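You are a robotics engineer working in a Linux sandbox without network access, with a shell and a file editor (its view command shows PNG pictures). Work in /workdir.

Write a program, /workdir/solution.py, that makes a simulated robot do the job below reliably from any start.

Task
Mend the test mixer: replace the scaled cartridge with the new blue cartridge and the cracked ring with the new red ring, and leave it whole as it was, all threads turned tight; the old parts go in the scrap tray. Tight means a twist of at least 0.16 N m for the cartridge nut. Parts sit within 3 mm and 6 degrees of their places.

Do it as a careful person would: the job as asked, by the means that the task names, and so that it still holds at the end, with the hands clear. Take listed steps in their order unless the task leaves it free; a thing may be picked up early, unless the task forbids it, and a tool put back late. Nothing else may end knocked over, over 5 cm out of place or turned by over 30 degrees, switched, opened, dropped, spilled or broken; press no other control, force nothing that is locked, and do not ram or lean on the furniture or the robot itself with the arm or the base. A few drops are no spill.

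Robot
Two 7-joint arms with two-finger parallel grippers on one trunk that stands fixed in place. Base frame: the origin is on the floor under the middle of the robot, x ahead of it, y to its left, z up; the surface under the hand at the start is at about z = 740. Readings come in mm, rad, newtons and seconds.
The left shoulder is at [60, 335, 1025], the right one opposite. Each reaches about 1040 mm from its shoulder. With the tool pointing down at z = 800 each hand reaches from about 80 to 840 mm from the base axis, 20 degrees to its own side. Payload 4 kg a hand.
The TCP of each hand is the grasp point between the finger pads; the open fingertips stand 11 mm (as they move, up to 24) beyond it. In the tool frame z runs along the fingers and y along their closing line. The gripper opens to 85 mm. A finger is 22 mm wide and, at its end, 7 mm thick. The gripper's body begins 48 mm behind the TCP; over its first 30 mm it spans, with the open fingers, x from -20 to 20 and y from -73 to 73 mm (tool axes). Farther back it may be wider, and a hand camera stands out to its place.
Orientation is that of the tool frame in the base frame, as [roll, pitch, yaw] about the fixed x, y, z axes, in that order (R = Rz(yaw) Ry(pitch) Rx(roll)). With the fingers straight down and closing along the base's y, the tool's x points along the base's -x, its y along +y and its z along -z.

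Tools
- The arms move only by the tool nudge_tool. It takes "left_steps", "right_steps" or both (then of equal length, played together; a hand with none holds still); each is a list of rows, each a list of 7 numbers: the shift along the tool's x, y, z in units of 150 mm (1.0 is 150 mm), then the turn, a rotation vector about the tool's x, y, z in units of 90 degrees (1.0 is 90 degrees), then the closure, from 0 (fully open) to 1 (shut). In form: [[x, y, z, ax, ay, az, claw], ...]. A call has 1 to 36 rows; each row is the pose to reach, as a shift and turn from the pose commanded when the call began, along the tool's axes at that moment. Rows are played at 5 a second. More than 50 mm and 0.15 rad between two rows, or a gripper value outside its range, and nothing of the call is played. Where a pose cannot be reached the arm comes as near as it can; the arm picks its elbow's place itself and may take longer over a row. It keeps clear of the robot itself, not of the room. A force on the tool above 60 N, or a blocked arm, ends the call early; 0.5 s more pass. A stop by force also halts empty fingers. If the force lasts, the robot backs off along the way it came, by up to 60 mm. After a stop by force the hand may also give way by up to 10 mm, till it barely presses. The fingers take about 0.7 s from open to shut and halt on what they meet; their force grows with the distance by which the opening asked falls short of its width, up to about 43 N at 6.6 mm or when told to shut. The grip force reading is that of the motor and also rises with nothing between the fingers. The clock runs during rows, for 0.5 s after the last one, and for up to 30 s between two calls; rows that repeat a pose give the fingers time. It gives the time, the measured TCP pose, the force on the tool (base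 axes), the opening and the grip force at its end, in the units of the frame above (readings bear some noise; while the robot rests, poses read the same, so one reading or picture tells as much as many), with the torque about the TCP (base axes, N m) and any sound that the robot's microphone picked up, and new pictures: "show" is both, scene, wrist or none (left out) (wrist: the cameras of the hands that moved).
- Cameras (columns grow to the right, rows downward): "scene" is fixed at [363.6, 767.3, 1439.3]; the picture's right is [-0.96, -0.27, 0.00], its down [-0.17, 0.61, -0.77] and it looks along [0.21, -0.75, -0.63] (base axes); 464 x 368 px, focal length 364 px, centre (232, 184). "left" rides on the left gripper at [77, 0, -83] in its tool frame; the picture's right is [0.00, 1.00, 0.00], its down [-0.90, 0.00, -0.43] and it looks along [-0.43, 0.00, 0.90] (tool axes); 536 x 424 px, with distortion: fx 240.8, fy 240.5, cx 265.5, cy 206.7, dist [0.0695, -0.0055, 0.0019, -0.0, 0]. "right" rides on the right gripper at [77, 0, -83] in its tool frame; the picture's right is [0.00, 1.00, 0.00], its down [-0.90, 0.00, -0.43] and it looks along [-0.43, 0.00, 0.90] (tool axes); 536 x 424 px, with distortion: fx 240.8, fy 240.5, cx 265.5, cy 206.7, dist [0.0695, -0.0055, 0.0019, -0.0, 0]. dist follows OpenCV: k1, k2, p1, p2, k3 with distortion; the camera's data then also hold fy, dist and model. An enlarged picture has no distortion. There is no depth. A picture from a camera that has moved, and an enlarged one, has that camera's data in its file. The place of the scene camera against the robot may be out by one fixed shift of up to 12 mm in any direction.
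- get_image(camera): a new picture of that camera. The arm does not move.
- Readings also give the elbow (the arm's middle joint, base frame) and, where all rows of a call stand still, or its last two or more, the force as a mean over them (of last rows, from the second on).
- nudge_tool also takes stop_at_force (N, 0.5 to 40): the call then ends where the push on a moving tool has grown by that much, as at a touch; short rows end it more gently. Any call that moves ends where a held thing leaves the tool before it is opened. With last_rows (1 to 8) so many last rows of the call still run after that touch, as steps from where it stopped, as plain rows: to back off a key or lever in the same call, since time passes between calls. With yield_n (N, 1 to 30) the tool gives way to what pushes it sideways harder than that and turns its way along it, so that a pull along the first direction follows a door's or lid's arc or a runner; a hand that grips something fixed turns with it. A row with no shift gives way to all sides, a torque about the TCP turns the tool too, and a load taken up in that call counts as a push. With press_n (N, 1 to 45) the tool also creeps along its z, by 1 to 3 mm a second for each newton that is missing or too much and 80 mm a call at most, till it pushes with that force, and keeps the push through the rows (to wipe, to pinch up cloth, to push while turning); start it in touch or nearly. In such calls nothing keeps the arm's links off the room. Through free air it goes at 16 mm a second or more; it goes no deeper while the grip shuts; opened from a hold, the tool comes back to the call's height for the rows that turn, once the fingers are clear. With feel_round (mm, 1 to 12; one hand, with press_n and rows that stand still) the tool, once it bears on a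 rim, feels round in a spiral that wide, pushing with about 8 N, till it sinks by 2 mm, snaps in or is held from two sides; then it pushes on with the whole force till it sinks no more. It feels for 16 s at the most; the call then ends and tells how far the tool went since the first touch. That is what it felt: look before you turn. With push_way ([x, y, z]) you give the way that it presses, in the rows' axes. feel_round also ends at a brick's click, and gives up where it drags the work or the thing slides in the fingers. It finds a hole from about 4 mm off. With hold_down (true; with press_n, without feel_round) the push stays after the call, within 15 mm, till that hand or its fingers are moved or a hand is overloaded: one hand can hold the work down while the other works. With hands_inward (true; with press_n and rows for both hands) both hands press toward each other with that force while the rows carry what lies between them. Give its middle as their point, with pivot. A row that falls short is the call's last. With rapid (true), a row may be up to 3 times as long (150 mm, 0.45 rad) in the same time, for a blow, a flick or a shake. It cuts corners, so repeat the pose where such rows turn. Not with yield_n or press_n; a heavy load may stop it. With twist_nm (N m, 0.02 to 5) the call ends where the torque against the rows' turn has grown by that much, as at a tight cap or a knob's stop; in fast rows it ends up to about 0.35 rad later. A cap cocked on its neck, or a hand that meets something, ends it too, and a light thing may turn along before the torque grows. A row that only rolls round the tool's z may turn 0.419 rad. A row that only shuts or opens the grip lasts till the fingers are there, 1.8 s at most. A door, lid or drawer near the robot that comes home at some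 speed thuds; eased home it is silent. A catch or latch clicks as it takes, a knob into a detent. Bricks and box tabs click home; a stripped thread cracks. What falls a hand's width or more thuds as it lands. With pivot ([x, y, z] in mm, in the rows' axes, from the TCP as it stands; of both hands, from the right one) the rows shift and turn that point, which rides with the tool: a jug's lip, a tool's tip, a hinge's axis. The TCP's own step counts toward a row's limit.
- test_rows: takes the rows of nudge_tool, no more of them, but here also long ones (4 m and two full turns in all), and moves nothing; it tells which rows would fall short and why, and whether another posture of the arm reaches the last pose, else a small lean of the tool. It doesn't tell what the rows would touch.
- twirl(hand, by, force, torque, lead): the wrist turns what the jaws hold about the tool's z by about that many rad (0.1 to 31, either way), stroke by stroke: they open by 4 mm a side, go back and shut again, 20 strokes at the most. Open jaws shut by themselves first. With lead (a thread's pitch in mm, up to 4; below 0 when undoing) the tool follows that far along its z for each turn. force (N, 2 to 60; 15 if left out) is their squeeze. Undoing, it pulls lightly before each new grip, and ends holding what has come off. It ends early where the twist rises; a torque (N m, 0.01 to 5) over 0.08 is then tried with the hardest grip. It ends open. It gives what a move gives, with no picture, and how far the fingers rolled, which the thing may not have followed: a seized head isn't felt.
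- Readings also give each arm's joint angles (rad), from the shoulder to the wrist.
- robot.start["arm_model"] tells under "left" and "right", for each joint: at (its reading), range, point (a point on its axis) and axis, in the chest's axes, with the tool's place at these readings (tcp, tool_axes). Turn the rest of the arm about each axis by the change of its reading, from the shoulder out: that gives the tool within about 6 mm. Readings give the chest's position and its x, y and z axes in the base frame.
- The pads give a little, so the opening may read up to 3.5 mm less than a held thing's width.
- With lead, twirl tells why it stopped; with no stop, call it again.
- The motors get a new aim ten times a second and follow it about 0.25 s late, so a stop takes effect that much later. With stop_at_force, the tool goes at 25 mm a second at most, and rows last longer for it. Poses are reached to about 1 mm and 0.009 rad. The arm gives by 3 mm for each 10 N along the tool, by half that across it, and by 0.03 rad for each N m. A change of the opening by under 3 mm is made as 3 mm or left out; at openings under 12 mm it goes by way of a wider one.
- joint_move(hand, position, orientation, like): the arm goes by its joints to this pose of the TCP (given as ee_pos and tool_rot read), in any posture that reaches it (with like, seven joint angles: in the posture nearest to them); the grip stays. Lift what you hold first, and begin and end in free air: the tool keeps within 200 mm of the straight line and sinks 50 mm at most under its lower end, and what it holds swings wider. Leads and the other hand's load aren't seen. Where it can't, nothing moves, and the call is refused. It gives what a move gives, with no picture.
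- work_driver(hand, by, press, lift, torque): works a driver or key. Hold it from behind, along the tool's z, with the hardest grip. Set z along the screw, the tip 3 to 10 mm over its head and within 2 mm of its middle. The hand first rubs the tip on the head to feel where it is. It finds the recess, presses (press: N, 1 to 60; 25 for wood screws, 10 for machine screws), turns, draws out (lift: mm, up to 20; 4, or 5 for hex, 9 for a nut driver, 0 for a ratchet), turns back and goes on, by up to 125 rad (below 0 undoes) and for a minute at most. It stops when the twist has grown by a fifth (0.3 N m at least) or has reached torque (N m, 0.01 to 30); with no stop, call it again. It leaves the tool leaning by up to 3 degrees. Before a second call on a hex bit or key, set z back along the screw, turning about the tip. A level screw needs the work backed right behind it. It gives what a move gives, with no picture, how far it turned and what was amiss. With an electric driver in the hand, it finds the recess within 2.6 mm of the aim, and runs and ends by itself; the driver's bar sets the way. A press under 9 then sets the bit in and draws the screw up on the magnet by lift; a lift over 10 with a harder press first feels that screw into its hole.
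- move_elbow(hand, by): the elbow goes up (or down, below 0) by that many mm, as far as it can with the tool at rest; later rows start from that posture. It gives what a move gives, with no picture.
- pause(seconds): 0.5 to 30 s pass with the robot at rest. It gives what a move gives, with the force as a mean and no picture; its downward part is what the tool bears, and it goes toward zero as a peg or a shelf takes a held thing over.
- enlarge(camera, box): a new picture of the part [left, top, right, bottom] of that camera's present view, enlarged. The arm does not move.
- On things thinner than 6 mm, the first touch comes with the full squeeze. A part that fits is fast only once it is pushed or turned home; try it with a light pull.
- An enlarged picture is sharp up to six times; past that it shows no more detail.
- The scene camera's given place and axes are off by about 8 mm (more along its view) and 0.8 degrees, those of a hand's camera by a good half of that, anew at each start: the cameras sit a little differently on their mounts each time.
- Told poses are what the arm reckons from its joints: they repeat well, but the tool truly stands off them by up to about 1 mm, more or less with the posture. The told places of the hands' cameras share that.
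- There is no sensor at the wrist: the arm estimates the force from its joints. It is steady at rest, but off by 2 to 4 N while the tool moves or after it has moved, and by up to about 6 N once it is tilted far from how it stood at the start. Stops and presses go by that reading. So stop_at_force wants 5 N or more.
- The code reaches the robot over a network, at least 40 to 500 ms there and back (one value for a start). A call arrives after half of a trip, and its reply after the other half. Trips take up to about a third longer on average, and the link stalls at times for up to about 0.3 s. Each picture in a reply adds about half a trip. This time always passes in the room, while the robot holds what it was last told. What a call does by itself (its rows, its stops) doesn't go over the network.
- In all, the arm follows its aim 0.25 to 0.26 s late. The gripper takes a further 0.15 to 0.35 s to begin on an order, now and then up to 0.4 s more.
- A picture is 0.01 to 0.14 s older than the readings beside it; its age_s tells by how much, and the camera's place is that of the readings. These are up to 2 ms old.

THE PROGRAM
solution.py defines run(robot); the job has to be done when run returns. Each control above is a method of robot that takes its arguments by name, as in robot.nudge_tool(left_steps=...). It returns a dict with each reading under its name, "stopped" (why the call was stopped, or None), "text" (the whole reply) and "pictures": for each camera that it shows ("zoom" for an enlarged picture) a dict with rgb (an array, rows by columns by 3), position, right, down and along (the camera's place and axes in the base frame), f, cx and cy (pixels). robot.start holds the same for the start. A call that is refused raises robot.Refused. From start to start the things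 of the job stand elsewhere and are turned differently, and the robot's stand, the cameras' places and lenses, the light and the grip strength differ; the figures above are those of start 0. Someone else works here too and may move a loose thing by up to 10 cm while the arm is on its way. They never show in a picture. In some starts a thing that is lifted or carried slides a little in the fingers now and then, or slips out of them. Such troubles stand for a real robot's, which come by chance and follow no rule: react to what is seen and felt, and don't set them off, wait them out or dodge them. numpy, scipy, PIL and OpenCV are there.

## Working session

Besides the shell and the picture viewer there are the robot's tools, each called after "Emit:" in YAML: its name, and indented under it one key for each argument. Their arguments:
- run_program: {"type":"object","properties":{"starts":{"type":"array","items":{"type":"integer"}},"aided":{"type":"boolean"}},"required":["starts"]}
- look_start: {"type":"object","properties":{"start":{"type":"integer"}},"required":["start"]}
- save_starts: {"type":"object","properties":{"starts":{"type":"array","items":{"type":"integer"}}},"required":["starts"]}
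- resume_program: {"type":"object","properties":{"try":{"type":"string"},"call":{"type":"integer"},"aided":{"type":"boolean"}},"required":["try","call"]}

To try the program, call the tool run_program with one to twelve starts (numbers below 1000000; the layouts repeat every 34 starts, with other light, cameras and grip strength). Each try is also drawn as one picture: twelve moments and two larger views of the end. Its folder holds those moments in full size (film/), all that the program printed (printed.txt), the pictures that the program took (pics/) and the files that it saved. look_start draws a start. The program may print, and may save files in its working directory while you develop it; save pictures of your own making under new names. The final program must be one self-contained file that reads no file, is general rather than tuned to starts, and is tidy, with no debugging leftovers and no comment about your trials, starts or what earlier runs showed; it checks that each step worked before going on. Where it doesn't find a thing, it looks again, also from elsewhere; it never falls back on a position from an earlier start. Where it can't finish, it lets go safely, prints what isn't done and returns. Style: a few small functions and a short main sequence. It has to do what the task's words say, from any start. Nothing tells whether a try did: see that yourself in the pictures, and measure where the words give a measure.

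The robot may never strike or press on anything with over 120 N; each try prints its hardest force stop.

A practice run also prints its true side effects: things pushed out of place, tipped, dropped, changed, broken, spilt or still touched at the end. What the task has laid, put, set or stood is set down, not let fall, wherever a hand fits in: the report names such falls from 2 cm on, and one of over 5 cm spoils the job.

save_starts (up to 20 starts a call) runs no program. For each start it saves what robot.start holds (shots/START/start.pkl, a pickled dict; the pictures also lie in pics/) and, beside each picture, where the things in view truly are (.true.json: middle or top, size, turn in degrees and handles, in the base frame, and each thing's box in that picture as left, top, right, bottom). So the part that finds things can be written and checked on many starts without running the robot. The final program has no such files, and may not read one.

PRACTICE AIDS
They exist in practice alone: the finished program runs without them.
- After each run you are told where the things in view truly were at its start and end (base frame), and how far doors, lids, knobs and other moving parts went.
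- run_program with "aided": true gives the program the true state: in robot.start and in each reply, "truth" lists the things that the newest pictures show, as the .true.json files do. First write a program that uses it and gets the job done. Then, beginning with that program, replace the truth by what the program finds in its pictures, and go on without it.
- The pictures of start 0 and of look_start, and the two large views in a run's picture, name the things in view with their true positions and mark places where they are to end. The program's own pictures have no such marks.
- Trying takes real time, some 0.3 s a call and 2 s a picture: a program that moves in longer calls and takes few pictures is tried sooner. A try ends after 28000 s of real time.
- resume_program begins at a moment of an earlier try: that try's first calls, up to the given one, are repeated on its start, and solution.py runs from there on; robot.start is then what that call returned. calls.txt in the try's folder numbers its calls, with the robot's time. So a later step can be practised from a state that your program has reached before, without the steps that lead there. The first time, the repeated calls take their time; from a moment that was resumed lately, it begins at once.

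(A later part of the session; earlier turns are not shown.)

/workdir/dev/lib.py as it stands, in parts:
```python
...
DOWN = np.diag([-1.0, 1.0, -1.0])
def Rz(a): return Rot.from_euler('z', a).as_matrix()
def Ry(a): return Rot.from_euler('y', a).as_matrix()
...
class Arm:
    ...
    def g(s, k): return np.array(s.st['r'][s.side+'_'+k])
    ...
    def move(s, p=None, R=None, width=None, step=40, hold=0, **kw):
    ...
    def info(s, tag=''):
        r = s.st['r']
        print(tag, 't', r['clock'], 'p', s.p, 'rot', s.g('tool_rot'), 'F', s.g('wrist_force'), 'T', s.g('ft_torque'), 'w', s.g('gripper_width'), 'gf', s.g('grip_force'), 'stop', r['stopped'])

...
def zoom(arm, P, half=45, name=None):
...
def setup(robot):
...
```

View /workdir/runs/010_start0/film.png

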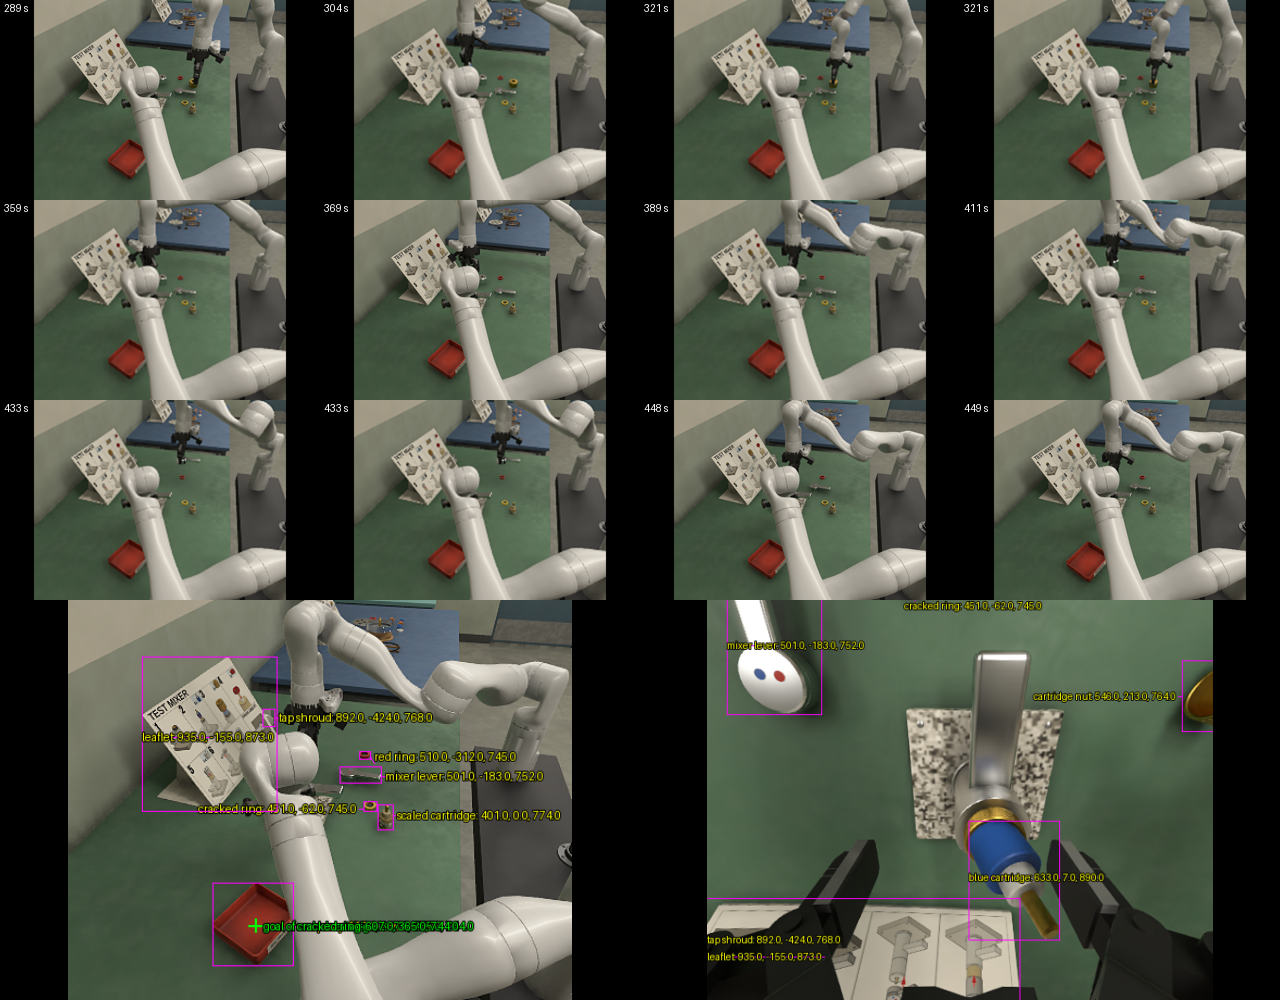

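```bash
cd /workdir; python3 - <<'E'
import pickle,numpy as np
np.set_printoptions(suppress=True,precision=2,linewidth=200)
for s in range(0,34,3):
    d=pickle.load(open(f'shots/{s}/start.pkl','rb'))
    p=d['pictures']['right']
    print(s,d['left_ee_pos'],d['right_ee_pos'],d['chest position'],d['arm_model']['right']['point'][1],p['f'],p['cx'],p['cy'],p['dist'],p['rgb'].shape, (p['position']-d['right_ee_pos']))
E
cat > dev/e1.py <<'E'
import pickle
def pose(yaw,tilt): return Rz(yaw)@DOWN@Ry(-tilt)
def run(robot):
    st,R,L=setup(robot)
    T={t['name']:t for t in robot.start['truth'] if 'centre' in t}
    M=np.array(T['tap shroud']['centre']); M[2]=928
    out=[]
    def rec(tag,a,r,cam):
        out.append(dict(tag=tag,side=a.side,pic=r['pictures'][cam],p=a.p,R=a.R,w=float(a.g('gripper_width')),truth=r.get('truth'),q=a.g('joint angles')))
    for a,s in ((R,1),(L,-1)):
        r=a.move([470,-230*s,1080],pose(-0.25*s,0.3),show='wrist'); rec('survey',a,r,a.side); a.info()
    for a,s in ((R,1),(L,-1)):
        a.move([400,-380*s,1080],pose(-0.6*s,0.0))
    for a,s in ((R,1),(L,-1)):
        for w in (85,50,15):
            a.move(width=w,hold=2)
            r=robot.enlarge(camera=a.side,box=[110,190,426,424] if w==85 else [170,200,366,356]); rec('fingers',a,r,'zoom')
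        a.move(width=85)
        sh=np.array([60,-335*s,1025.]); d=M-sh; az=np.arctan2(d[1],d[0])
        for lean,roll,off in [(0.45,0.4,[0,0,70]),(0.45,1.6,[30,50,110]),(0.45,3.0,[40,-40,80]),(0.9,3.0,[10,30,130]),(0.9,1.5,[20,-30,70]),(0.7,0.4,[50,0,130])]:
            Rt=Rz(az)@DOWN@Ry(-lean)@Rz(roll*s)
            p=M-Rt@np.array(off,float)
            a.move(p,Rt,hold=1); a.info(f'{p}')
            z=zoom(a,M,60); out.append(dict(tag='dots',side=a.side,pic=z,p=a.p,R=a.R,w=85,M=M,q=a.g('joint angles')))
        a.move([400,-380*s,1080],pose(-0.6*s,0.0))
    pickle.dump(out,open('data.pkl','wb'))
E
cat dev/lib.py dev/e1.py > solution.py
```

```text
0 [427.1, 169.3, 1107.1] [358.0, -115.6, 1179.6] [0.0, -0.1, 1024.7] [62.9, -334.5, 0.0] 240.8 265.5 206.7 [ 0.07 -0.01  0.   -0.    0.  ] (424, 536, 3) [-77.3  -0.3  83.2]
3 [367.7, 79.6, 1168.9] [425.8, -337.4, 1104.6] [-0.1, 0.0, 1025.0] [64.7, -327.4, 0.0] 240.8 265.5 206.7 [ 0.07 -0.01  0.   -0.    0.  ] (424, 536, 3) [-76.5   0.3  83.5]
6 [417.4, 193.0, 1116.9] [418.9, -190.2, 1126.4] [0.1, 0.0, 1024.8] [58.4, -335.1, 0.0] 240.8 265.5 206.7 [ 0.07 -0.01  0.   -0.    0.  ] (424, 536, 3) [-77.   -0.4  83.3]
9 [352.6, 131.1, 1159.0] [430.7, -162.2, 1115.4] [-0.0, -0.1, 1024.8] [60.0, -335.4, 0.0] 240.8 265.5 206.7 [ 0.07 -0.01  0.   -0.    0.  ] (424, 536, 3) [-76.9   0.2  83.6]
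12 [447.1, 105.7, 1122.8] [450.5, -303.2, 1114.2] [-0.0, 0.1, 1024.6] [56.1, -333.7, 0.0] 240.8 265.5 206.7 [ 0.07 -0.01  0.   -0.    0.  ] (424, 536, 3) [-76.8   0.1  83.3]
15 [440.2, 132.6, 1130.6] [418.8, -189.7, 1131.6] [0.1, 0.1, 1024.8] [58.3, -335.1, 0.0] 240.8 265.5 206.7 [ 0.07 -0.01  0.   -0.    0.  ] (424, 536, 3) [-76.6   0.   83.2]
18 [420.3, 186.2, 1109.2] [386.9, -249.1, 1157.0] [-0.1, -0.1, 1024.7] [64.2, -326.7, 0.0] 240.8 265.5 206.7 [ 0.07 -0.01  0.   -0.    0.  ] (424, 536, 3) [-76.7  -0.1  83.2]
21 [415.2, 197.6, 1106.0] [355.6, -122.3, 1161.3] [0.1, 0.2, 1024.8] [62.9, -334.5, 0.0] 240.8 265.5 206.7 [ 0.07 -0.01  0.   -0.    0.  ] (424, 536, 3) [-76.3  -0.1  83.5]
24 [423.4, 178.6, 1100.6] [456.5, -295.8, 1105.3] [0.1, -0.1, 1024.8] [56.3, -333.9, 0.0] 240.8 265.5 206.7 [ 0.07 -0.01  0.   -0.    0.  ] (424, 536, 3) [-76.7   0.1  83.2]
27 [410.3, 207.4, 1154.8] [432.2, -156.9, 1084.9] [0.1, -0.1, 1024.8] [59.5, -335.4, 0.0] 240.8 265.5 206.7 [ 0.07 -0.01  0.   -0.    0.  ] (424, 536, 3) [-77.    0.1  83.5]
30 [376.0, 264.2, 1155.6] [451.7, -82.6, 1079.9] [0.0, 0.1, 1024.7] [61.7, -335.1, 0.0] 240.8 265.5 206.7 [ 0.07 -0.01  0.   -0.    0.  ] (424, 536, 3) [-77.1   0.3  83.6]
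33 [332.4, 176.3, 1183.7] [347.1, -145.2, 1175.3] [-0.0, 0.1, 1024.7] [62.9, -334.6, 0.0] 240.8 265.5 206.7 [ 0.07 -0.01  0.   -0.    0.  ] (424, 536, 3) [-76.6   0.1  83.5]
```

Emit:
run_program:
  starts: [2,3,8,13,21,30]
  aided: true

```text
start 2: the program ran to its end; ended at 67 s after 44 calls; force stops 0; side effects: none; picture: runs/011_start2/film.png
truly, at the start (base frame, mm): blue cartridge middle [726.0, -97.0, 774.0], turned 26.0 degrees; red ring middle [674.0, -188.0, 745.0], turned -100.0 degrees; tap shroud middle [680.0, 50.0, 878.0], turned -90.0 degrees; mixer lever middle [645.0, 50.0, 916.0], turned -90.0 degrees; scrap tray top [679.0, 293.0, 744.0], turned -107.0 degrees
truly, at the end (base frame, mm): blue cartridge middle [726.0, -97.0, 774.0], turned 26.0 degrees; red ring middle [674.0, -188.0, 745.0], turned -100.0 degrees; tap shroud middle [680.0, 50.0, 878.0], turned -90.0 degrees; mixer lever middle [645.0, 50.0, 916.0], turned -90.0 degrees; scrap tray top [679.0, 293.0, 744.0], turned -107.0 degrees; scrap tray middle [679.0, 293.0, 757.0], turned -107.0 degrees
 t 1.6 p [ 469.6 -230.6 1080.2] rot [-3.14   0.295  2.892] F [ 1.8 -0.5 -0.9] T [ 0.06  0.13 -0.1 ] w 85.2 gf 0.0 stop None
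 t 3.1 p [ 469.9  229.6 1080.5] rot [ 3.14   0.297 -2.897] F [-0.7 -1.4 -0.5] T [ 0.   -0.17  0.  ] w 85.2 gf 0.0 stop None
[654.134  33.938 991.031] t 18.1 p [656.2  33.3 991.1] rot [ 2.96   0.415 -3.03 ] F [-0.8 -0.8 -2.8] T [ 0.13 -0.47 -0.12] w 85.2 gf 0.1 stop None
[ 615.5    -23.632 1004.929] t 21.2 p [ 615.3  -24.1 1005. ] rot [ 2.688 -0.019  2.101] F [-0.2 -0.4 -2.8] T [ 0.18 -0.25 -0.12] w 85.2 gf 0.1 stop None
[648.332 -22.923 985.267] t 24.5 p [648.4 -23.  984.6] rot [ 3.072 -0.44   0.714] F [-1.2 -0.3 -1.2] T [ 0.21 -0.26 -0.24] w 85.2 gf 0.0 stop None
[571.103  15.677 997.738] t 27.1 p [571.6  15.5 998.2] rot [ 2.965 -0.89   0.784] F [-2.   0.6 -3. ] T [ 0.14 -0.55 -0.44] w 85.2 gf 0.0 stop None
[659.372  16.205 996.062] t 30.6 p [659.8  15.5 995.8] rot [2.248 0.054 2.169] F [-0.2  0.8 -2.2] T [ 0.   -0.28 -0.29] w 85.2 gf 0.1 stop None
[ 649.048    7.86  1057.098] t 33.5 p [ 647.9    8.  1057.3] rot [ 2.828  0.644 -3.093] F [-1.6 -1.9 -3.8] T [ 0.43 -0.62 -0.12] w 85.2 gf 0.0 stop None
[652.335  62.717 991.031] t 48.9 p [652.   61.7 992. ] rot [-2.955  0.418 -3.131] F [-0.8 -1.7 -0.1] T [-0.08 -0.22  0.07] w 84.8 gf 0.1 stop None
[ 689.834   80.09  1048.407] t 52.0 p [ 689.9   80.3 1048. ] rot [-2.691 -0.014 -1.979] F [-0.6 -2.2 -0.1] T [ 0.29 -0.18  0.04] w 84.8 gf 0.0 stop None
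[597.185  50.698 980.356] t 55.5 p [596.7  50.9 981.7] rot [-3.075 -0.443 -0.584] F [-2.  -1.6 -0.7] T [ 0.14 -0.16  0.12] w 84.8 gf 0.1 stop None
[ 597.268  122.27  1004.371] t 57.6 p [ 598.2  122.6 1003.6] rot [-2.962 -0.885 -0.665] F [-2.9  0.   0.1] T [-0.03 -0.29  0.1 ] w 84.8 gf 0.0 stop None
[623.295 100.358 949.18 ] t 61.1 p [623.  100.  949.6] rot [-2.241  0.056 -2.044] F [-2.3  0.2 -1.1] T [ 0.02 -0.32  0.  ] w 84.8 gf 0.1 stop None
[ 644.042   87.958 1057.098] t 64.0 p [ 644.    88.3 1056.7] rot [-2.817  0.63  -3.06 ] F [-1.3 -0.7 -0.8] T [-0.06 -0.11  0.06] w 84.8 gf 0.0 stop None

start 3: the program ran to its end; ended at 75 s after 44 calls; force stops 0; side effects: none; picture: runs/011_start3/film.png
truly, at the start (base frame, mm): blue cartridge middle [718.0, -371.0, 774.0], turned 1.0 degrees; red ring middle [611.0, -307.0, 745.0], turned 176.0 degrees; tap shroud middle [630.0, -150.0, 878.0], turned -90.0 degrees; mixer lever middle [595.0, -150.0, 916.0], turned -90.0 degrees; scrap tray top [633.0, 127.0, 744.0], turned -82.0 degrees
truly, at the end (base frame, mm): blue cartridge middle [718.0, -371.0, 774.0], turned 1.0 degrees; red ring middle [611.0, -307.0, 745.0], turned 176.0 degrees; tap shroud middle [630.0, -150.0, 878.0], turned -90.0 degrees; mixer lever middle [595.0, -150.0, 916.0], turned -90.0 degrees; scrap tray top [633.0, 127.0, 744.0], turned -82.0 degrees
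 t 1.3 p [ 470.3 -230.6 1080.5] rot [-3.137  0.295  2.888] F [ 1.6 -0.8 -1. ] T [0.11 0.24 0.03] w 85.3 gf 0.1 stop None
 t 3.5 p [ 470.1  230.4 1080.7] rot [-3.138  0.302 -2.89 ] F [ 0.   0.1 -1.9] T [-0.12  0.09 -0.28] w 85.3 gf 0.0 stop None
[ 601.04  -159.399  991.031] t 19.0 p [ 600.5 -159.2  990.3] rot [2.958 0.41  3.019] F [ 2.6  1.9 -0.4] T [-0.01  0.27  0.11] w 85.3 gf 0.0 stop None
[ 549.742 -206.041 1004.929] t 22.4 p [ 549.7 -206.3 1004.5] rot [ 2.688 -0.012  1.859] F [ 1.7  0.2 -0.6] T [0.12 0.18 0.13] w 85.3 gf 0.1 stop None
[ 581.789 -213.215  985.267] t 26.1 p [ 581.5 -212.9  986.3] rot [ 3.077 -0.44   0.468] F [2.3 1.3 1.5] T [ 0.21  0.48 -0.03] w 85.3 gf 0.1 stop None
[ 516.052 -157.242  997.738] t 31.2 p [ 515.8 -158.   996.6] rot [ 2.967 -0.89   0.537] F [ 2.   1.8 -1. ] T [-0.03  0.32 -0.11] w 85.3 gf 0.1 stop None
[ 601.878 -177.87   996.062] t 35.0 p [ 602.1 -177.4  995.7] rot [2.239 0.054 1.932] F [ 1.3  2.  -0.4] T [ 0.09  0.1  -0.14] w 85.3 gf 0.1 stop None
[ 589.856 -183.5   1057.098] t 38.2 p [ 589.6 -182.7 1057.4] rot [2.83  0.635 2.955] F [2.4 0.9 1.6] T [0.04 0.46 0.13] w 85.3 gf 0.0 stop None
[ 606.811 -130.269  991.031] t 54.1 p [ 607.5 -130.8  990.5] rot [-2.957  0.414  2.878] F [-1.4  0.3 -1.1] T [-0.09 -0.15 -0.12] w 84.7 gf 0.1 stop None
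[ 647.613 -123.696 1048.407] t 57.4 p [ 647.4 -123.2 1048.3] rot [-2.69  -0.011 -2.252] F [ 0.2  0.7 -0.3] T [-0.04  0.17 -0.17] w 84.7 gf 0.1 stop None
[ 550.466 -126.909  980.356] t 61.2 p [ 551.  -127.2  981.3] rot [-3.072 -0.443 -0.864] F [ 0.1  0.  -0.1] T [ 0.06  0.09 -0.12] w 84.7 gf 0.1 stop None
[ 569.922  -58.032 1004.371] t 63.8 p [ 569.5  -57.9 1004.4] rot [-2.971 -0.89  -0.925] F [-1.6  1.3 -1.7] T [-0.15 -0.47 -0.05] w 84.7 gf 0.1 stop None
[589.045 -86.171 949.18 ] t 67.7 p [589.2 -85.7 948.5] rot [-2.246  0.054 -2.32 ] F [-0.2  0.5 -1.1] T [-0.11 -0.03 -0.16] w 84.7 gf 0.0 stop None
[ 605.661 -103.725 1057.098] t 70.9 p [ 605.8 -103.5 1057.2] rot [-2.827  0.633  2.942] F [-0.2  1.2 -1.5] T [-0.26 -0.05 -0.1 ] w 84.7 gf 0.1 stop None

start 8: the program ran to its end; ended at 74 s after 44 calls; force stops 0; side effects: none; picture: runs/011_start8/film.png
truly, at the start (base frame, mm): blue cartridge middle [644.0, -258.0, 774.0], turned 160.0 degrees; red ring middle [797.0, -68.0, 745.0], turned 139.0 degrees; tap shroud middle [680.0, -100.0, 878.0], turned -90.0 degrees; mixer lever middle [646.0, -100.0, 916.0], turned -90.0 degrees; scrap tray top [598.0, 244.0, 744.0], turned -87.0 degrees; scrap tray middle [598.0, 244.0, 757.0], turned -87.0 degrees
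truly, at the end (base frame, mm): blue cartridge middle [644.0, -258.0, 774.0], turned 160.0 degrees; red ring middle [797.0, -68.0, 745.0], turned 139.0 degrees; tap shroud middle [680.0, -100.0, 878.0], turned -90.0 degrees; mixer lever middle [646.0, -100.0, 916.0], turned -90.0 degrees; scrap tray top [598.0, 244.0, 744.0], turned -87.0 degrees; scrap tray middle [598.0, 244.0, 757.0], turned -87.0 degrees
 t 1.7 p [ 470.1 -230.7 1080.7] rot [-3.141  0.298  2.89 ] F [-0.5  0.4 -1.9] T [-0.03 -0.24 -0.12] w 85.2 gf 0.0 stop None
 t 3.3 p [ 469.9  230.1 1080.3] rot [ 3.14   0.291 -2.897] F [ 1.2 -0.9 -0.9] T [ 0.01  0.08 -0.16] w 85.2 gf 0.2 stop None
[ 651.529 -110.791  991.031] t 19.4 p [ 650.9 -109.8  990.9] rot [2.958 0.41  3.07 ] F [ 2.  -1.4 -1.5] T [0.21 0.13 0.06] w 85.2 gf 0.0 stop None
[ 602.551 -159.863 1004.929] t 22.8 p [ 602.8 -160.3 1005.1] rot [ 2.693 -0.015  1.903] F [0.6 1.4 1.6] T [-0.26  0.15 -0.16] w 85.2 gf 0.0 stop None
[ 634.908 -165.477  985.267] t 26.4 p [ 634.3 -165.3  985. ] rot [ 3.072 -0.447  0.522] F [ 0.6 -2.1 -1.1] T [ 0.36 -0.04  0.01] w 85.2 gf 0.0 stop None
[ 566.537 -112.754  997.738] t 30.0 p [ 566.9 -112.9  997.6] rot [ 2.96  -0.887  0.59 ] F [ 1.6 -1.2  0.6] T [ 0.19 -0.01  0.02] w 85.2 gf 0.1 stop None
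[ 653.262 -129.2    996.062] t 33.8 p [ 653.  -129.2  996.1] rot [2.239 0.054 1.979] F [0.4 1.4 1.3] T [-0.16  0.02 -0.27] w 85.2 gf 0.1 stop None
[ 641.526 -135.405 1057.098] t 36.9 p [ 642.3 -135.2 1057.4] rot [2.824 0.634 3.   ] F [ 1.2 -0.1 -0.3] T [ 0.08 -0.07  0.01] w 85.2 gf 0.1 stop None
[655.075 -82.512 991.031] t 53.0 p [652.5 -83.4 990.9] rot [-2.955  0.41   2.966] F [2.5 0.5 2.9] T [ 0.05  0.35 -0.3 ] w 85.2 gf 0.1 stop None
[ 695.089  -72.171 1048.407] t 56.4 p [ 695.3  -72.2 1047.9] rot [-2.692 -0.018 -2.154] F [ 1.4  0.3 -1.5] T [-0.24  0.08 -0.24] w 85.2 gf 0.0 stop None
[598.662 -84.411 980.356] t 59.9 p [598.8 -84.1 980.8] rot [-3.068 -0.445 -0.775] F [2.9 0.  0. ] T [-0.07  0.42 -0.14] w 85.2 gf 0.1 stop None
[ 611.624  -14.022 1004.371] t 62.3 p [ 611.5  -13.5 1004. ] rot [-2.969 -0.886 -0.836] F [ 2.3 -1.   0.1] T [ 0.08  0.06 -0.35] w 85.2 gf 0.0 stop None
[633.283 -40.26  949.18 ] t 66.1 p [633.7 -40.9 949.3] rot [-2.244  0.051 -2.229] F [ 1.2 -1.2  0.1] T [ 0.01  0.07 -0.11] w 85.2 gf 0.0 stop None
[ 651.46   -56.191 1057.098] t 69.2 p [ 650.7  -55.7 1057.4] rot [-2.831  0.639  3.033] F [1.5 1.3 1.1] T [-0.17  0.31 -0.38] w 85.2 gf 0.0 stop None

start 13: the program ran to its end; ended at 59 s after 44 calls; force stops 0; side effects: none; picture: runs/011_start13/film.png
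truly, at the start (base frame, mm): blue cartridge middle [629.0, -188.0, 774.0], turned 178.0 degrees; red ring middle [494.0, 6.0, 745.0], turned -126.0 degrees; tap shroud middle [630.0, 0.0, 878.0], turned -90.0 degrees; mixer lever middle [595.0, 0.0, 916.0], turned -90.0 degrees; scrap tray top [733.0, 261.0, 744.0], turned -94.0 degrees
truly, at the end (base frame, mm): blue cartridge middle [629.0, -188.0, 774.0], turned 178.0 degrees; red ring middle [494.0, 6.0, 745.0], turned -126.0 degrees; tap shroud middle [630.0, 0.0, 878.0], turned -90.0 degrees; mixer lever middle [595.0, 0.0, 916.0], turned -90.0 degrees; scrap tray top [733.0, 261.0, 744.0], turned -94.0 degrees
 t 1.2 p [ 469.9 -230.2 1080.4] rot [-3.14   0.296  2.89 ] F [ 1.1  0.2 -1. ] T [0.13 0.12 0.06] w 85.1 gf 0.1 stop None
 t 2.4 p [ 469.9  229.6 1080.5] rot [-3.14   0.295 -2.89 ] F [-0.4  0.6  1. ] T [ 0.17  0.11 -0.03] w 85.1 gf 0.0 stop None
[603.75  -15.427 991.031] t 16.4 p [604.2 -15.2 990.5] rot [ 2.96   0.416 -3.052] F [-1.4  1.1  0.2] T [ 0.03 -0.1   0.05] w 84.9 gf 0.0 stop None
[ 563.726  -72.04  1004.929] t 19.1 p [ 563.7  -72.7 1004.9] rot [ 2.695 -0.019  2.082] F [-1.  -0.7 -1.4] T [ 0.51 -0.25  0.14] w 84.9 gf 0.1 stop None
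[596.566 -72.13  985.267] t 22.2 p [596.8 -72.2 985.4] rot [ 3.072 -0.443  0.691] F [-2.  -0.7  0.7] T [ 0.19 -0.26  0.03] w 84.9 gf 0.1 stop None
[520.3   -31.661 997.738] t 24.1 p [521.  -32.1 997.8] rot [ 2.964 -0.888  0.754] F [-3.1  0.  -1.2] T [ 0.36 -0.36  0.09] w 84.9 gf 0.0 stop None
[608.555 -33.282 996.062] t 27.2 p [608.4 -32.8 996.1] rot [2.243 0.054 2.149] F [-2.1 -0.4 -1.2] T [ 0.36 -0.28  0.11] w 84.9 gf 0.1 stop None
[ 598.031  -41.374 1057.098] t 29.8 p [ 597.7  -42.  1057.4] rot [ 2.824  0.64  -3.119] F [-1.   0.5  0.6] T [ 0.17 -0.01 -0.06] w 84.9 gf 0.0 stop None
[603.75   15.427 991.031] t 43.0 p [604.5  15.  989.7] rot [-2.956  0.408  3.055] F [1.5 1.  0.5] T [-0.01  0.21 -0.14] w 85.1 gf 0.0 stop None
[ 642.803   28.952 1048.407] t 45.7 p [ 643.1   29.4 1048.9] rot [-2.695 -0.012 -2.079] F [1.4 2.1 1.4] T [-0.12  0.25 -0.17] w 85.1 gf 0.0 stop None
[547.672   9.001 980.356] t 48.8 p [547.1   9.2 980.1] rot [-3.077 -0.45  -0.684] F [0.8 0.5 1.7] T [0.46 0.14 0.02] w 85.1 gf 0.1 stop None
[ 554.934   80.204 1004.371] t 50.5 p [ 555.4   80.3 1004.6] rot [-2.958 -0.886 -0.765] F [2.8 2.2 2.1] T [ 0.37  0.48 -0.36] w 85.1 gf 0.0 stop None
[578.632  55.792 949.18 ] t 53.6 p [578.9  55.1 949. ] rot [-2.241  0.054 -2.15 ] F [2.3 1.4 2.5] T [ 0.21  0.41 -0.36] w 85.1 gf 0.0 stop None
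[ 598.031   41.374 1057.098] t 56.3 p [ 598.    41.9 1056.8] rot [-2.827  0.633  3.119] F [3.  1.9 1.4] T [-0.01  0.46 -0.45] w 85.1 gf 0.1 stop None

start 21: the program ran to its end; ended at 68 s after 44 calls; force stops 0; side effects: none; picture: runs/011_start21/film.png
truly, at the start (base frame, mm): blue cartridge middle [645.0, 43.0, 774.0], turned -137.0 degrees; red ring middle [616.0, -182.0, 745.0], turned 28.0 degrees; tap shroud middle [630.0, -50.0, 878.0], turned -90.0 degrees; mixer lever middle [595.0, -50.0, 916.0], turned -90.0 degrees; scrap tray top [582.0, 211.0, 744.0], turned -67.0 degrees; scrap tray middle [582.0, 211.0, 757.0], turned -67.0 degrees
truly, at the end (base frame, mm): blue cartridge middle [645.0, 43.0, 774.0], turned -137.0 degrees; red ring middle [616.0, -182.0, 745.0], turned 28.0 degrees; tap shroud middle [630.0, -50.0, 878.0], turned -90.0 degrees; mixer lever middle [595.0, -50.0, 916.0], turned -90.0 degrees; scrap tray top [582.0, 211.0, 744.0], turned -67.0 degrees; scrap tray middle [582.0, 211.0, 757.0], turned -67.0 degrees
 t 1.7 p [ 469.8 -230.1 1080.6] rot [3.138 0.299 2.89 ] F [ 1.2  1.8 -0.2] T [-0.25  0.46 -0.27] w 85.3 gf 0.1 stop None
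 t 3.2 p [ 470.3  229.9 1080. ] rot [ 3.14   0.293 -2.89 ] F [-1.  -0.6  0.6] T [ 0.03 -0.1   0.14] w 85.3 gf 0.0 stop None
[602.767 -63.617 991.031] t 18.0 p [602.6 -62.7 991.8] rot [ 2.955  0.412 -3.116] F [ 1.9  0.9 -2.2] T [-0.1   0.24 -0.12] w 85.3 gf 0.1 stop None
[ 559.005 -117.392 1004.929] t 21.2 p [ 558.6 -117.7 1005.3] rot [ 2.688 -0.012  2.005] F [ 2.5  2.7 -0.8] T [-0.16  0.54 -0.14] w 85.3 gf 0.1 stop None
[ 591.764 -119.703  985.267] t 24.5 p [ 591.5 -119.5  984.8] rot [ 3.075 -0.445  0.621] F [2.4 2.1 0.3] T [-0.4   0.5  -0.44] w 85.3 gf 0.1 stop None
[518.409 -74.168 997.738] t 27.8 p [518.8 -74.7 997.7] rot [ 2.967 -0.886  0.688] F [3.4 1.3 1.2] T [-0.1   0.64 -0.03] w 85.3 gf 0.0 stop None
[606.353 -81.755 996.062] t 31.2 p [606.3 -81.7 995.7] rot [2.244 0.052 2.084] F [ 2.6  1.9 -1.5] T [-0.02  0.16 -0.34] w 85.3 gf 0.1 stop None
[ 595.306  -89.116 1057.098] t 34.1 p [ 595.2  -88.8 1057.9] rot [2.827 0.639 3.098] F [ 3.2  1.6 -0.2] T [-0.03  0.44 -0.36] w 85.3 gf 0.1 stop None
[604.769 -32.958 991.031] t 48.9 p [605.6 -33.3 991.4] rot [-2.953  0.412  2.99 ] F [-1.3  0.2  0. ] T [-0.16 -0.16  0.04] w 85.3 gf 0.1 stop None
[ 644.592  -21.908 1048.407] t 52.0 p [ 644.3  -21.4 1048.6] rot [-2.691 -0.009 -2.14 ] F [-0.4  0.7 -1.5] T [-0.26 -0.06 -0.11] w 85.3 gf 0.1 stop None
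[548.398 -35.858 980.356] t 55.5 p [548.7 -35.9 981. ] rot [-3.074 -0.443 -0.75 ] F [-0.5  0.7  0.3] T [-0.1   0.13 -0.08] w 85.3 gf 0.0 stop None
[ 560.108   34.75  1004.371] t 57.7 p [ 560.3   34.5 1004.3] rot [-2.972 -0.888 -0.815] F [-0.1 -0.9 -0.3] T [0.   0.09 0.02] w 85.3 gf 0.0 stop None
[582.229   8.901 949.18 ] t 61.2 p [582.7   8.2 948.6] rot [-2.241  0.059 -2.211] F [-1.2  0.3 -0.8] T [-0.18 -0.06  0.06] w 85.3 gf 0.0 stop None
[ 600.687   -6.704 1057.098] t 64.2 p [ 599.9   -5.6 1057.8] rot [-2.822  0.634  3.056] F [-0.5 -0.2 -1.8] T [-0.15 -0.03  0.02] w 85.3 gf 0.0 stop None

start 30: the program ran to its end; ended at 60 s after 44 calls; force stops 0; side effects: none; picture: runs/011_start30/film.png
truly, at the start (base frame, mm): blue cartridge middle [616.0, -221.0, 774.0], turned 161.0 degrees; red ring middle [719.0, 147.0, 745.0], turned 123.0 degrees; tap shroud middle [630.0, 50.0, 878.0], turned -90.0 degrees; mixer lever middle [595.0, 50.0, 916.0], turned -90.0 degrees; scrap tray top [503.0, 309.0, 744.0], turned -58.0 degrees; scrap tray middle [503.0, 309.0, 757.0], turned -58.0 degrees
truly, at the end (base frame, mm): blue cartridge middle [616.0, -221.0, 774.0], turned 161.0 degrees; red ring middle [719.0, 147.0, 745.0], turned 123.0 degrees; tap shroud middle [630.0, 50.0, 878.0], turned -90.0 degrees; mixer lever middle [595.0, 50.0, 916.0], turned -90.0 degrees; scrap tray top [503.0, 309.0, 744.0], turned -58.0 degrees; scrap tray middle [503.0, 309.0, 757.0], turned -58.0 degrees
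 t 1.4 p [ 469.4 -230.6 1079.9] rot [3.14  0.3   2.889] F [0.1 0.  1.1] T [-0.16 -0.01  0.09] w 85.2 gf 0.1 stop None
 t 2.9 p [ 469.7  229.6 1080.1] rot [ 3.138  0.295 -2.892] F [-1.4  2.   0.5] T [-0.28 -0.13 -0.24] w 85.2 gf 0.0 stop None
[604.769  32.958 991.031] t 16.6 p [605.7  32.7 989.4] rot [ 2.957  0.412 -2.988] F [-0.5  0.1  1.6] T [-0.11 -0.21  0.04] w 85.2 gf 0.1 stop None
[ 568.371  -26.051 1004.929] t 19.5 p [ 568.4  -26.2 1005.4] rot [ 2.691 -0.011  2.138] F [-0.7  0.8  0. ] T [-0.05 -0.27 -0.05] w 85.2 gf 0.1 stop None
[601.152 -24.083 985.267] t 22.6 p [601.8 -24.6 985. ] rot [ 3.073 -0.438  0.751] F [-1.5  0.4  1.2] T [-0.03 -0.34 -0.02] w 85.2 gf 0.2 stop None
[522.499  11.527 997.738] t 24.6 p [522.   11.7 997.7] rot [ 2.96  -0.897  0.824] F [ 0.9 -0.2  1.8] T [0.03 0.17 0.24] w 85.2 gf 0.0 stop None
[610.683  15.439 996.062] t 27.7 p [610.9  15.3 995.4] rot [2.248 0.054 2.21 ] F [-0.1  1.   2.6] T [-0.37  0.16  0.15] w 85.2 gf 0.2 stop None
[ 600.687    6.704 1057.098] t 30.4 p [ 599.8    7.  1057.4] rot [ 2.829  0.635 -3.049] F [0.4 1.2 1.7] T [-0.24 -0.04  0.12] w 85.2 gf 0.2 stop None
[602.767  63.617 991.031] t 43.2 p [604.1  64.2 988.7] rot [-2.964  0.412  3.115] F [ 0.   1.  -0.7] T [ 0.17  0.15 -0.16] w 85.2 gf 0.1 stop None
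[ 640.815   79.751 1048.407] t 46.0 p [ 640.7   80.2 1048.2] rot [-2.693 -0.019 -2.009] F [ 1.7  1.3 -1.4] T [-0.05  0.34 -0.18] w 85.2 gf 0.2 stop None
[547.252  53.411 980.356] t 49.0 p [547.   53.5 980.3] rot [-3.072 -0.447 -0.62 ] F [ 0.4  0.7 -0.9] T [ 0.1   0.14 -0.17] w 85.2 gf 0.1 stop None
[ 549.681  124.943 1004.371] t 51.5 p [ 550.2  125.2 1004.5] rot [-2.962 -0.883 -0.693] F [1.9 0.5 0.4] T [ 0.32  0.35 -0.2 ] w 85.2 gf 0.0 stop None
[574.976 102.189 949.18 ] t 54.7 p [575. 102. 949.] rot [-2.243  0.056 -2.079] F [ 0.1  3.8 -0.5] T [-0.2   0.07 -0.47] w 85.2 gf 0.1 stop None
[ 595.306   89.116 1057.098] t 57.3 p [ 595.    89.8 1057.3] rot [-2.827  0.639 -3.098] F [ 2.4 -0.3 -0.1] T [ 0.26  0.41 -0.06] w 85.2 gf 0.1 stop None
```

```bash
ls /workdir/runs
```

```text
002_start1
004_start0
005_start0
006_start0
007_start0
008_start0
009_start0
010_start0
011_start13
011_start2
011_start21
011_start3
011_start30
011_start8
```

```bash
cd /workdir; cat > /tmp/v.py <<'E'
import pickle,numpy as np
from PIL import Image
D={s:pickle.load(open(f'runs/011_start{s}/data.pkl','rb')) for s in (2,3,8,13,21,30)}
rows=[]
for s in D:
    sv=[d['pic']['rgb'][::-1,::-1] for d in D[s] if d['tag']=='survey']
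    rows.append(np.hstack(sv[::-1]))
Image.fromarray(np.vstack([np.hstack(rows[i:i+2]) for i in (0,2,4)])).save('/tmp/a.png')
rows=[]
for s in (2,13):
    sv=[d['pic']['rgb'][:396][::-1,::-1] for d in D[s] if d['tag']=='fingers'][:3]
    rows.append(np.hstack(sv))
Image.fromarray(np.vstack(rows)).save('/tmp/b.png')
E
python3 /tmp/v.py
```

```text
(no output)
```

View /tmp/a.png

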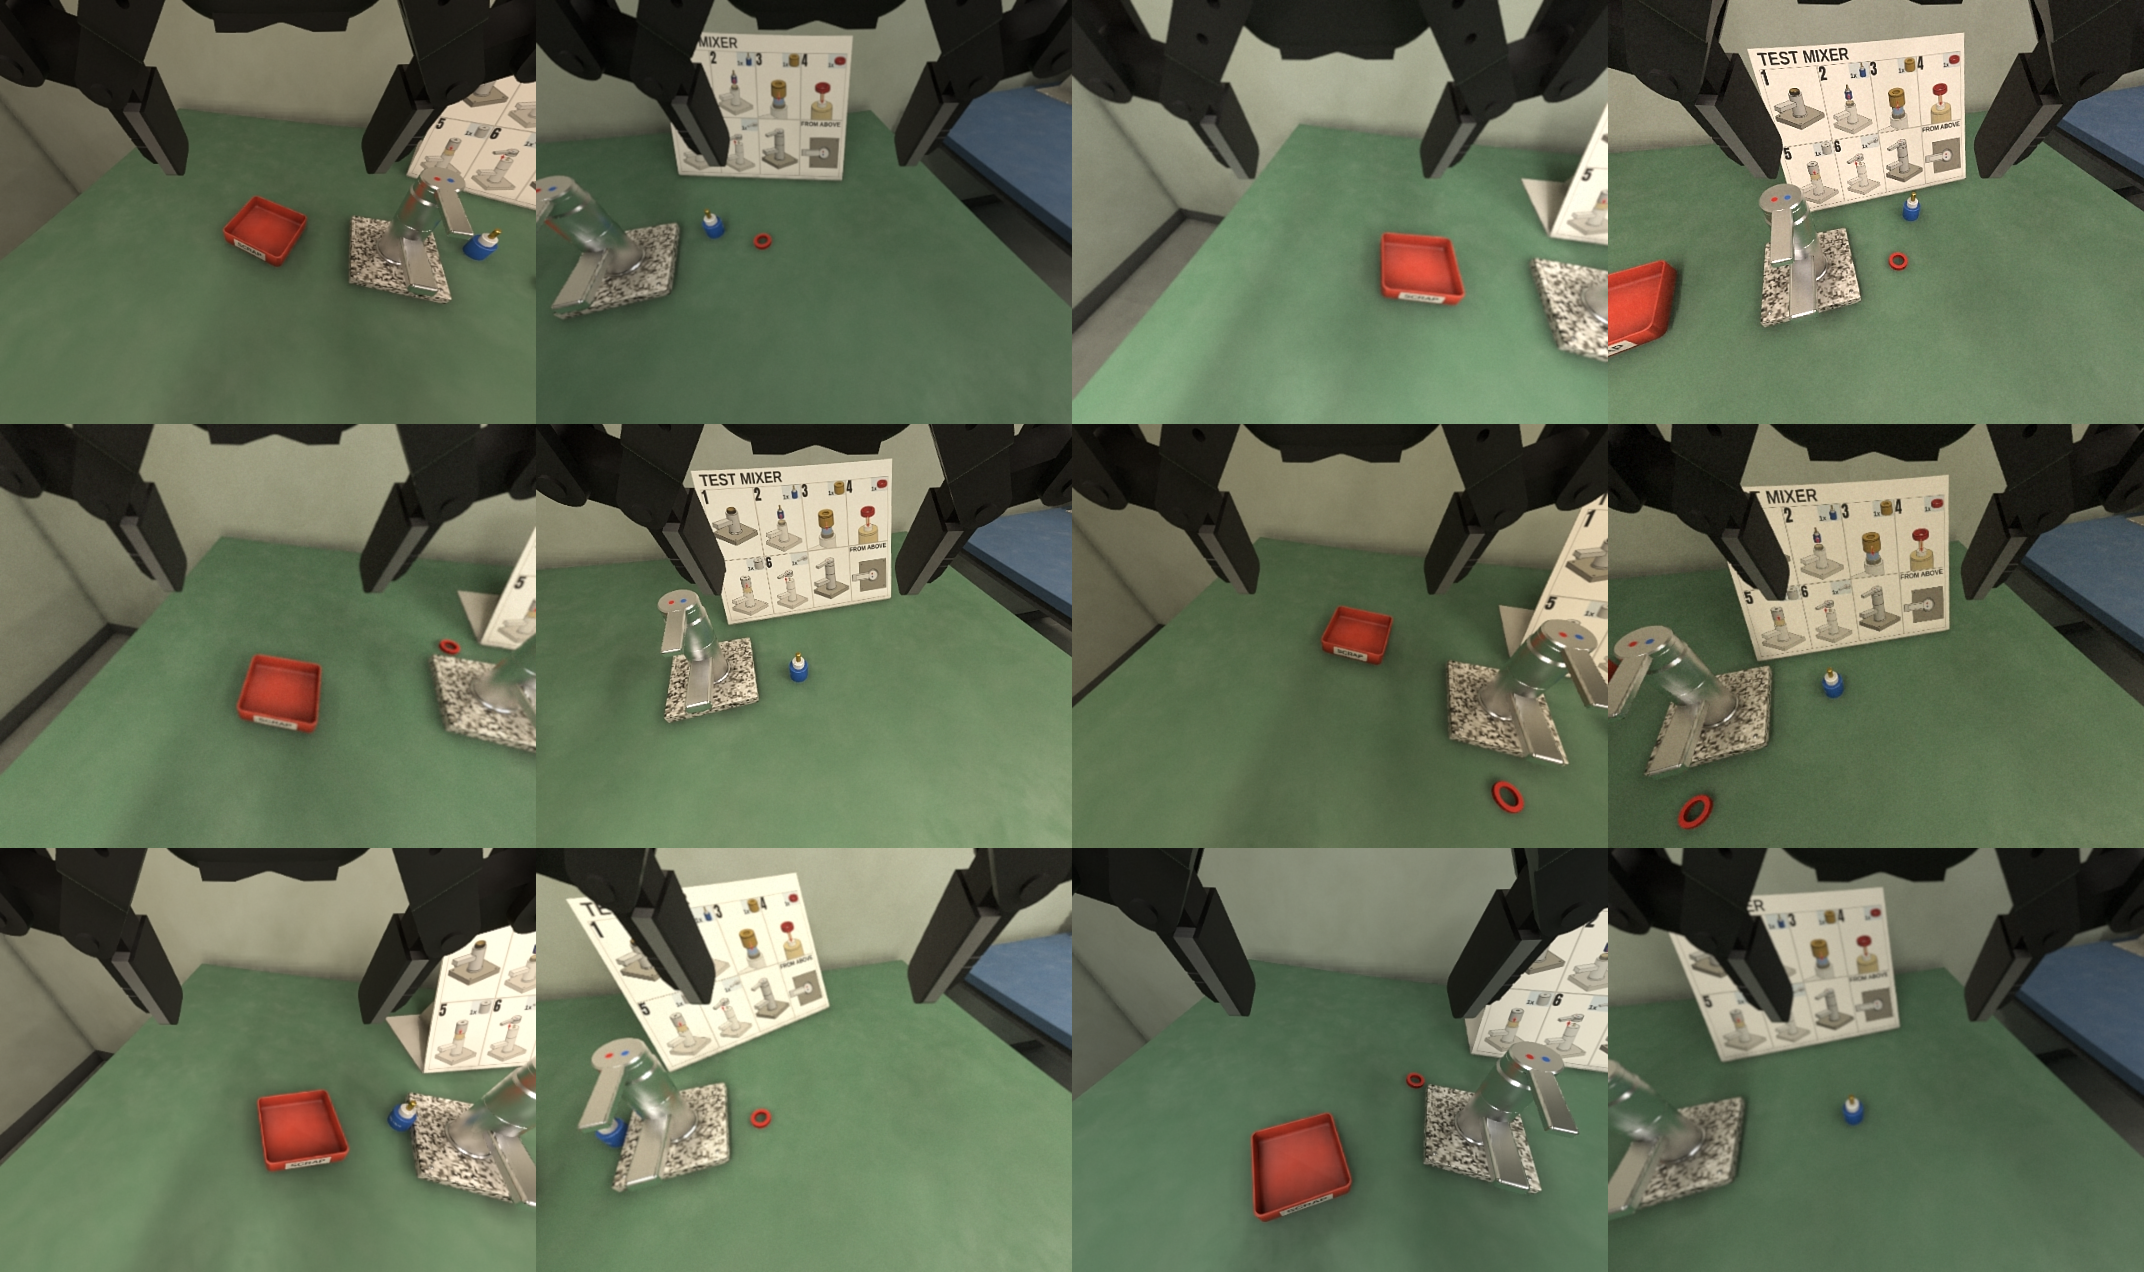

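View /tmp/b.png

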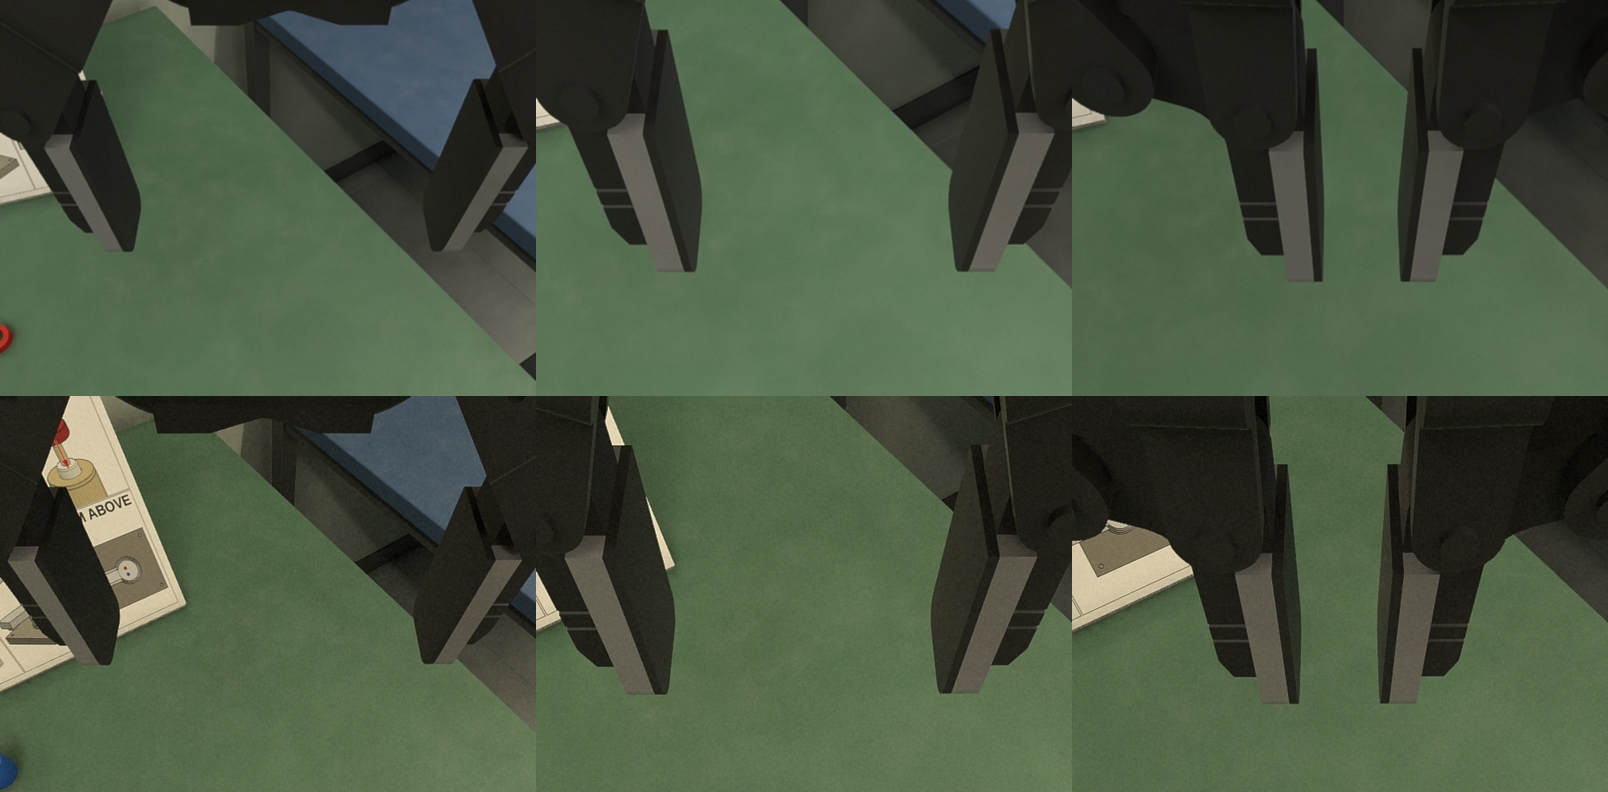

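```bash
cd /workdir; cat > /tmp/ba.py <<'E'
import pickle,numpy as np,cv2,sys
from scipy.optimize import least_squares
from scipy.spatial.transform import Rotation as Rot
from PIL import Image
np.set_printoptions(suppress=True,precision=2,linewidth=200)
def dots(pic):
    im=cv2.GaussianBlur(pic['rgb'].astype(np.float32),(0,0),1.2)
    r,g,b=im[...,0],im[...,1],im[...,2]; s=r+g+b+1
    out=[]
    for f in ((r-g)/s,(b-r)/s):
        thr=0.15 if not out else 0.07
        n,lab,st,c=cv2.connectedComponentsWithStats((f>thr).astype(np.uint8))
        cand=[(np.hypot(*(c[i]-[268,212])),c[i]) for i in range(1,n) if 100<st[i,4]<5000]
        if not cand: return None
        out.append(min(cand,key=lambda x:x[0])[1])
    return np.array(out)
def proj(pic,cal,P):
    A=np.c_[pic['right'],pic['down'],pic['along']]
    d=(P-pic['position']-A@cal[:3])@(A@Rot.from_rotvec(cal[3:]).as_matrix())
    return d[:,:2]/d[:,2:]*pic['f']+[pic['cx'],pic['cy']],d[:,2]
res={}
for s in (2,3,8,13,21,30):
    D=pickle.load(open(f'runs/011_start{s}/data.pkl','rb'))
    for side in ('right','left'):
        V=[d for d in D if d['tag']=='dots' and d['side']==side]
        uv=[dots(d['pic']) for d in V]
        M=V[0]['M']
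        def f(x,fix=False):
            P=x[6:].reshape(2,3)
            o=[]
            for d,u in zip(V,uv):
                if u is None: continue
                q,z=proj(d['pic'],x[:6],P); o+=list(((q-u)*z[:,None]/d['pic']['f']).ravel())
            return np.r_[o,x[:3]/20,x[3:6]/0.02]
        r=least_squares(f,np.r_[np.zeros(6),M+[0,8,0],M-[0,8,0]],x_scale=[1,1,1,.01,.01,.01]+[1]*6)
        P=r.x[6:].reshape(2,3)
        print(s,side,sum(u is not None for u in uv),'t',r.x[:3],'w',np.degrees(r.x[3:6]),'mid-M',P.mean(0)-M,'d',P[0]-P[1],'rms %.2f'%np.sqrt(np.mean(r.fun[:-6]**2)))
        res[s,side]=r.x
pickle.dump(res,open('/tmp/cal.pkl','wb'))
E
python3 /tmp/ba.py
```

```text
2 right 6 t [ 2.46 -4.41 -5.47] w [-0.21  0.17  0.23] mid-M [-3.69  0.53  0.98] d [ 0.02 15.02  0.05] rms 0.04
2 left 6 t [3.25 0.62 0.39] w [-0.25 -0.26  0.44] mid-M [-4.14  0.44  0.98] d [-0.05 14.98 -0.01] rms 0.17
3 right 6 t [ 0.48  5.37 10.91] w [ 0.02 -0.2   0.22] mid-M [-5.05 -0.46  1.73] d [-0.01 14.99 -0.  ] rms 0.09
3 left 6 t [-0.98  0.97 -8.71] w [-0.15 -0.14  0.14] mid-M [-2.94  0.76 -0.41] d [-0.03 14.98 -0.  ] rms 0.07
8 right 6 t [ 2.37 -0.37 -1.72] w [ 0.06 -0.16 -0.1 ] mid-M [-4.8  -1.76  0.5 ] d [-0.   14.96 -0.07] rms 0.06
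8 left 6 t [ 0.94 -1.36 -0.12] w [-0.07  0.09 -0.35] mid-M [-4.59  0.54  0.96] d [ 0.05 14.99 -0.01] rms 0.07
13 right 6 t [-1.32  1.66 -0.39] w [-0.22 -0.07  0.11] mid-M [-4.09 -0.32  1.07] d [-0.05 14.96 -0.01] rms 0.12
13 left 6 t [-0.07 -1.56 -6.41] w [ 0.05 -0.07  0.03] mid-M [-3.53  0.23  1.77] d [-0.01 15.01  0.  ] rms 0.17
21 right 6 t [ 3.14 -4.37 12.27] w [-0.18 -0.29  0.2 ] mid-M [-3.86 -0.35  1.09] d [-0.   14.98 -0.04] rms 0.13
21 left 6 t [0.04 2.81 1.39] w [0.2  0.12 0.03] mid-M [-4.67 -0.78  0.79] d [-0.01 14.99 -0.04] rms 0.06
30 right 6 t [ 0.51  0.34 -0.87] w [-0.24 -0.07  0.51] mid-M [-5.37  1.21  0.94] d [-0.04 14.96  0.01] rms 0.11
30 left 6 t [ 2.93  1.3  11.82] w [ 0.02  0.12 -0.31] mid-M [-3.44 -0.16  0.61] d [ 0.05 15.    0.04] rms 0.08
```

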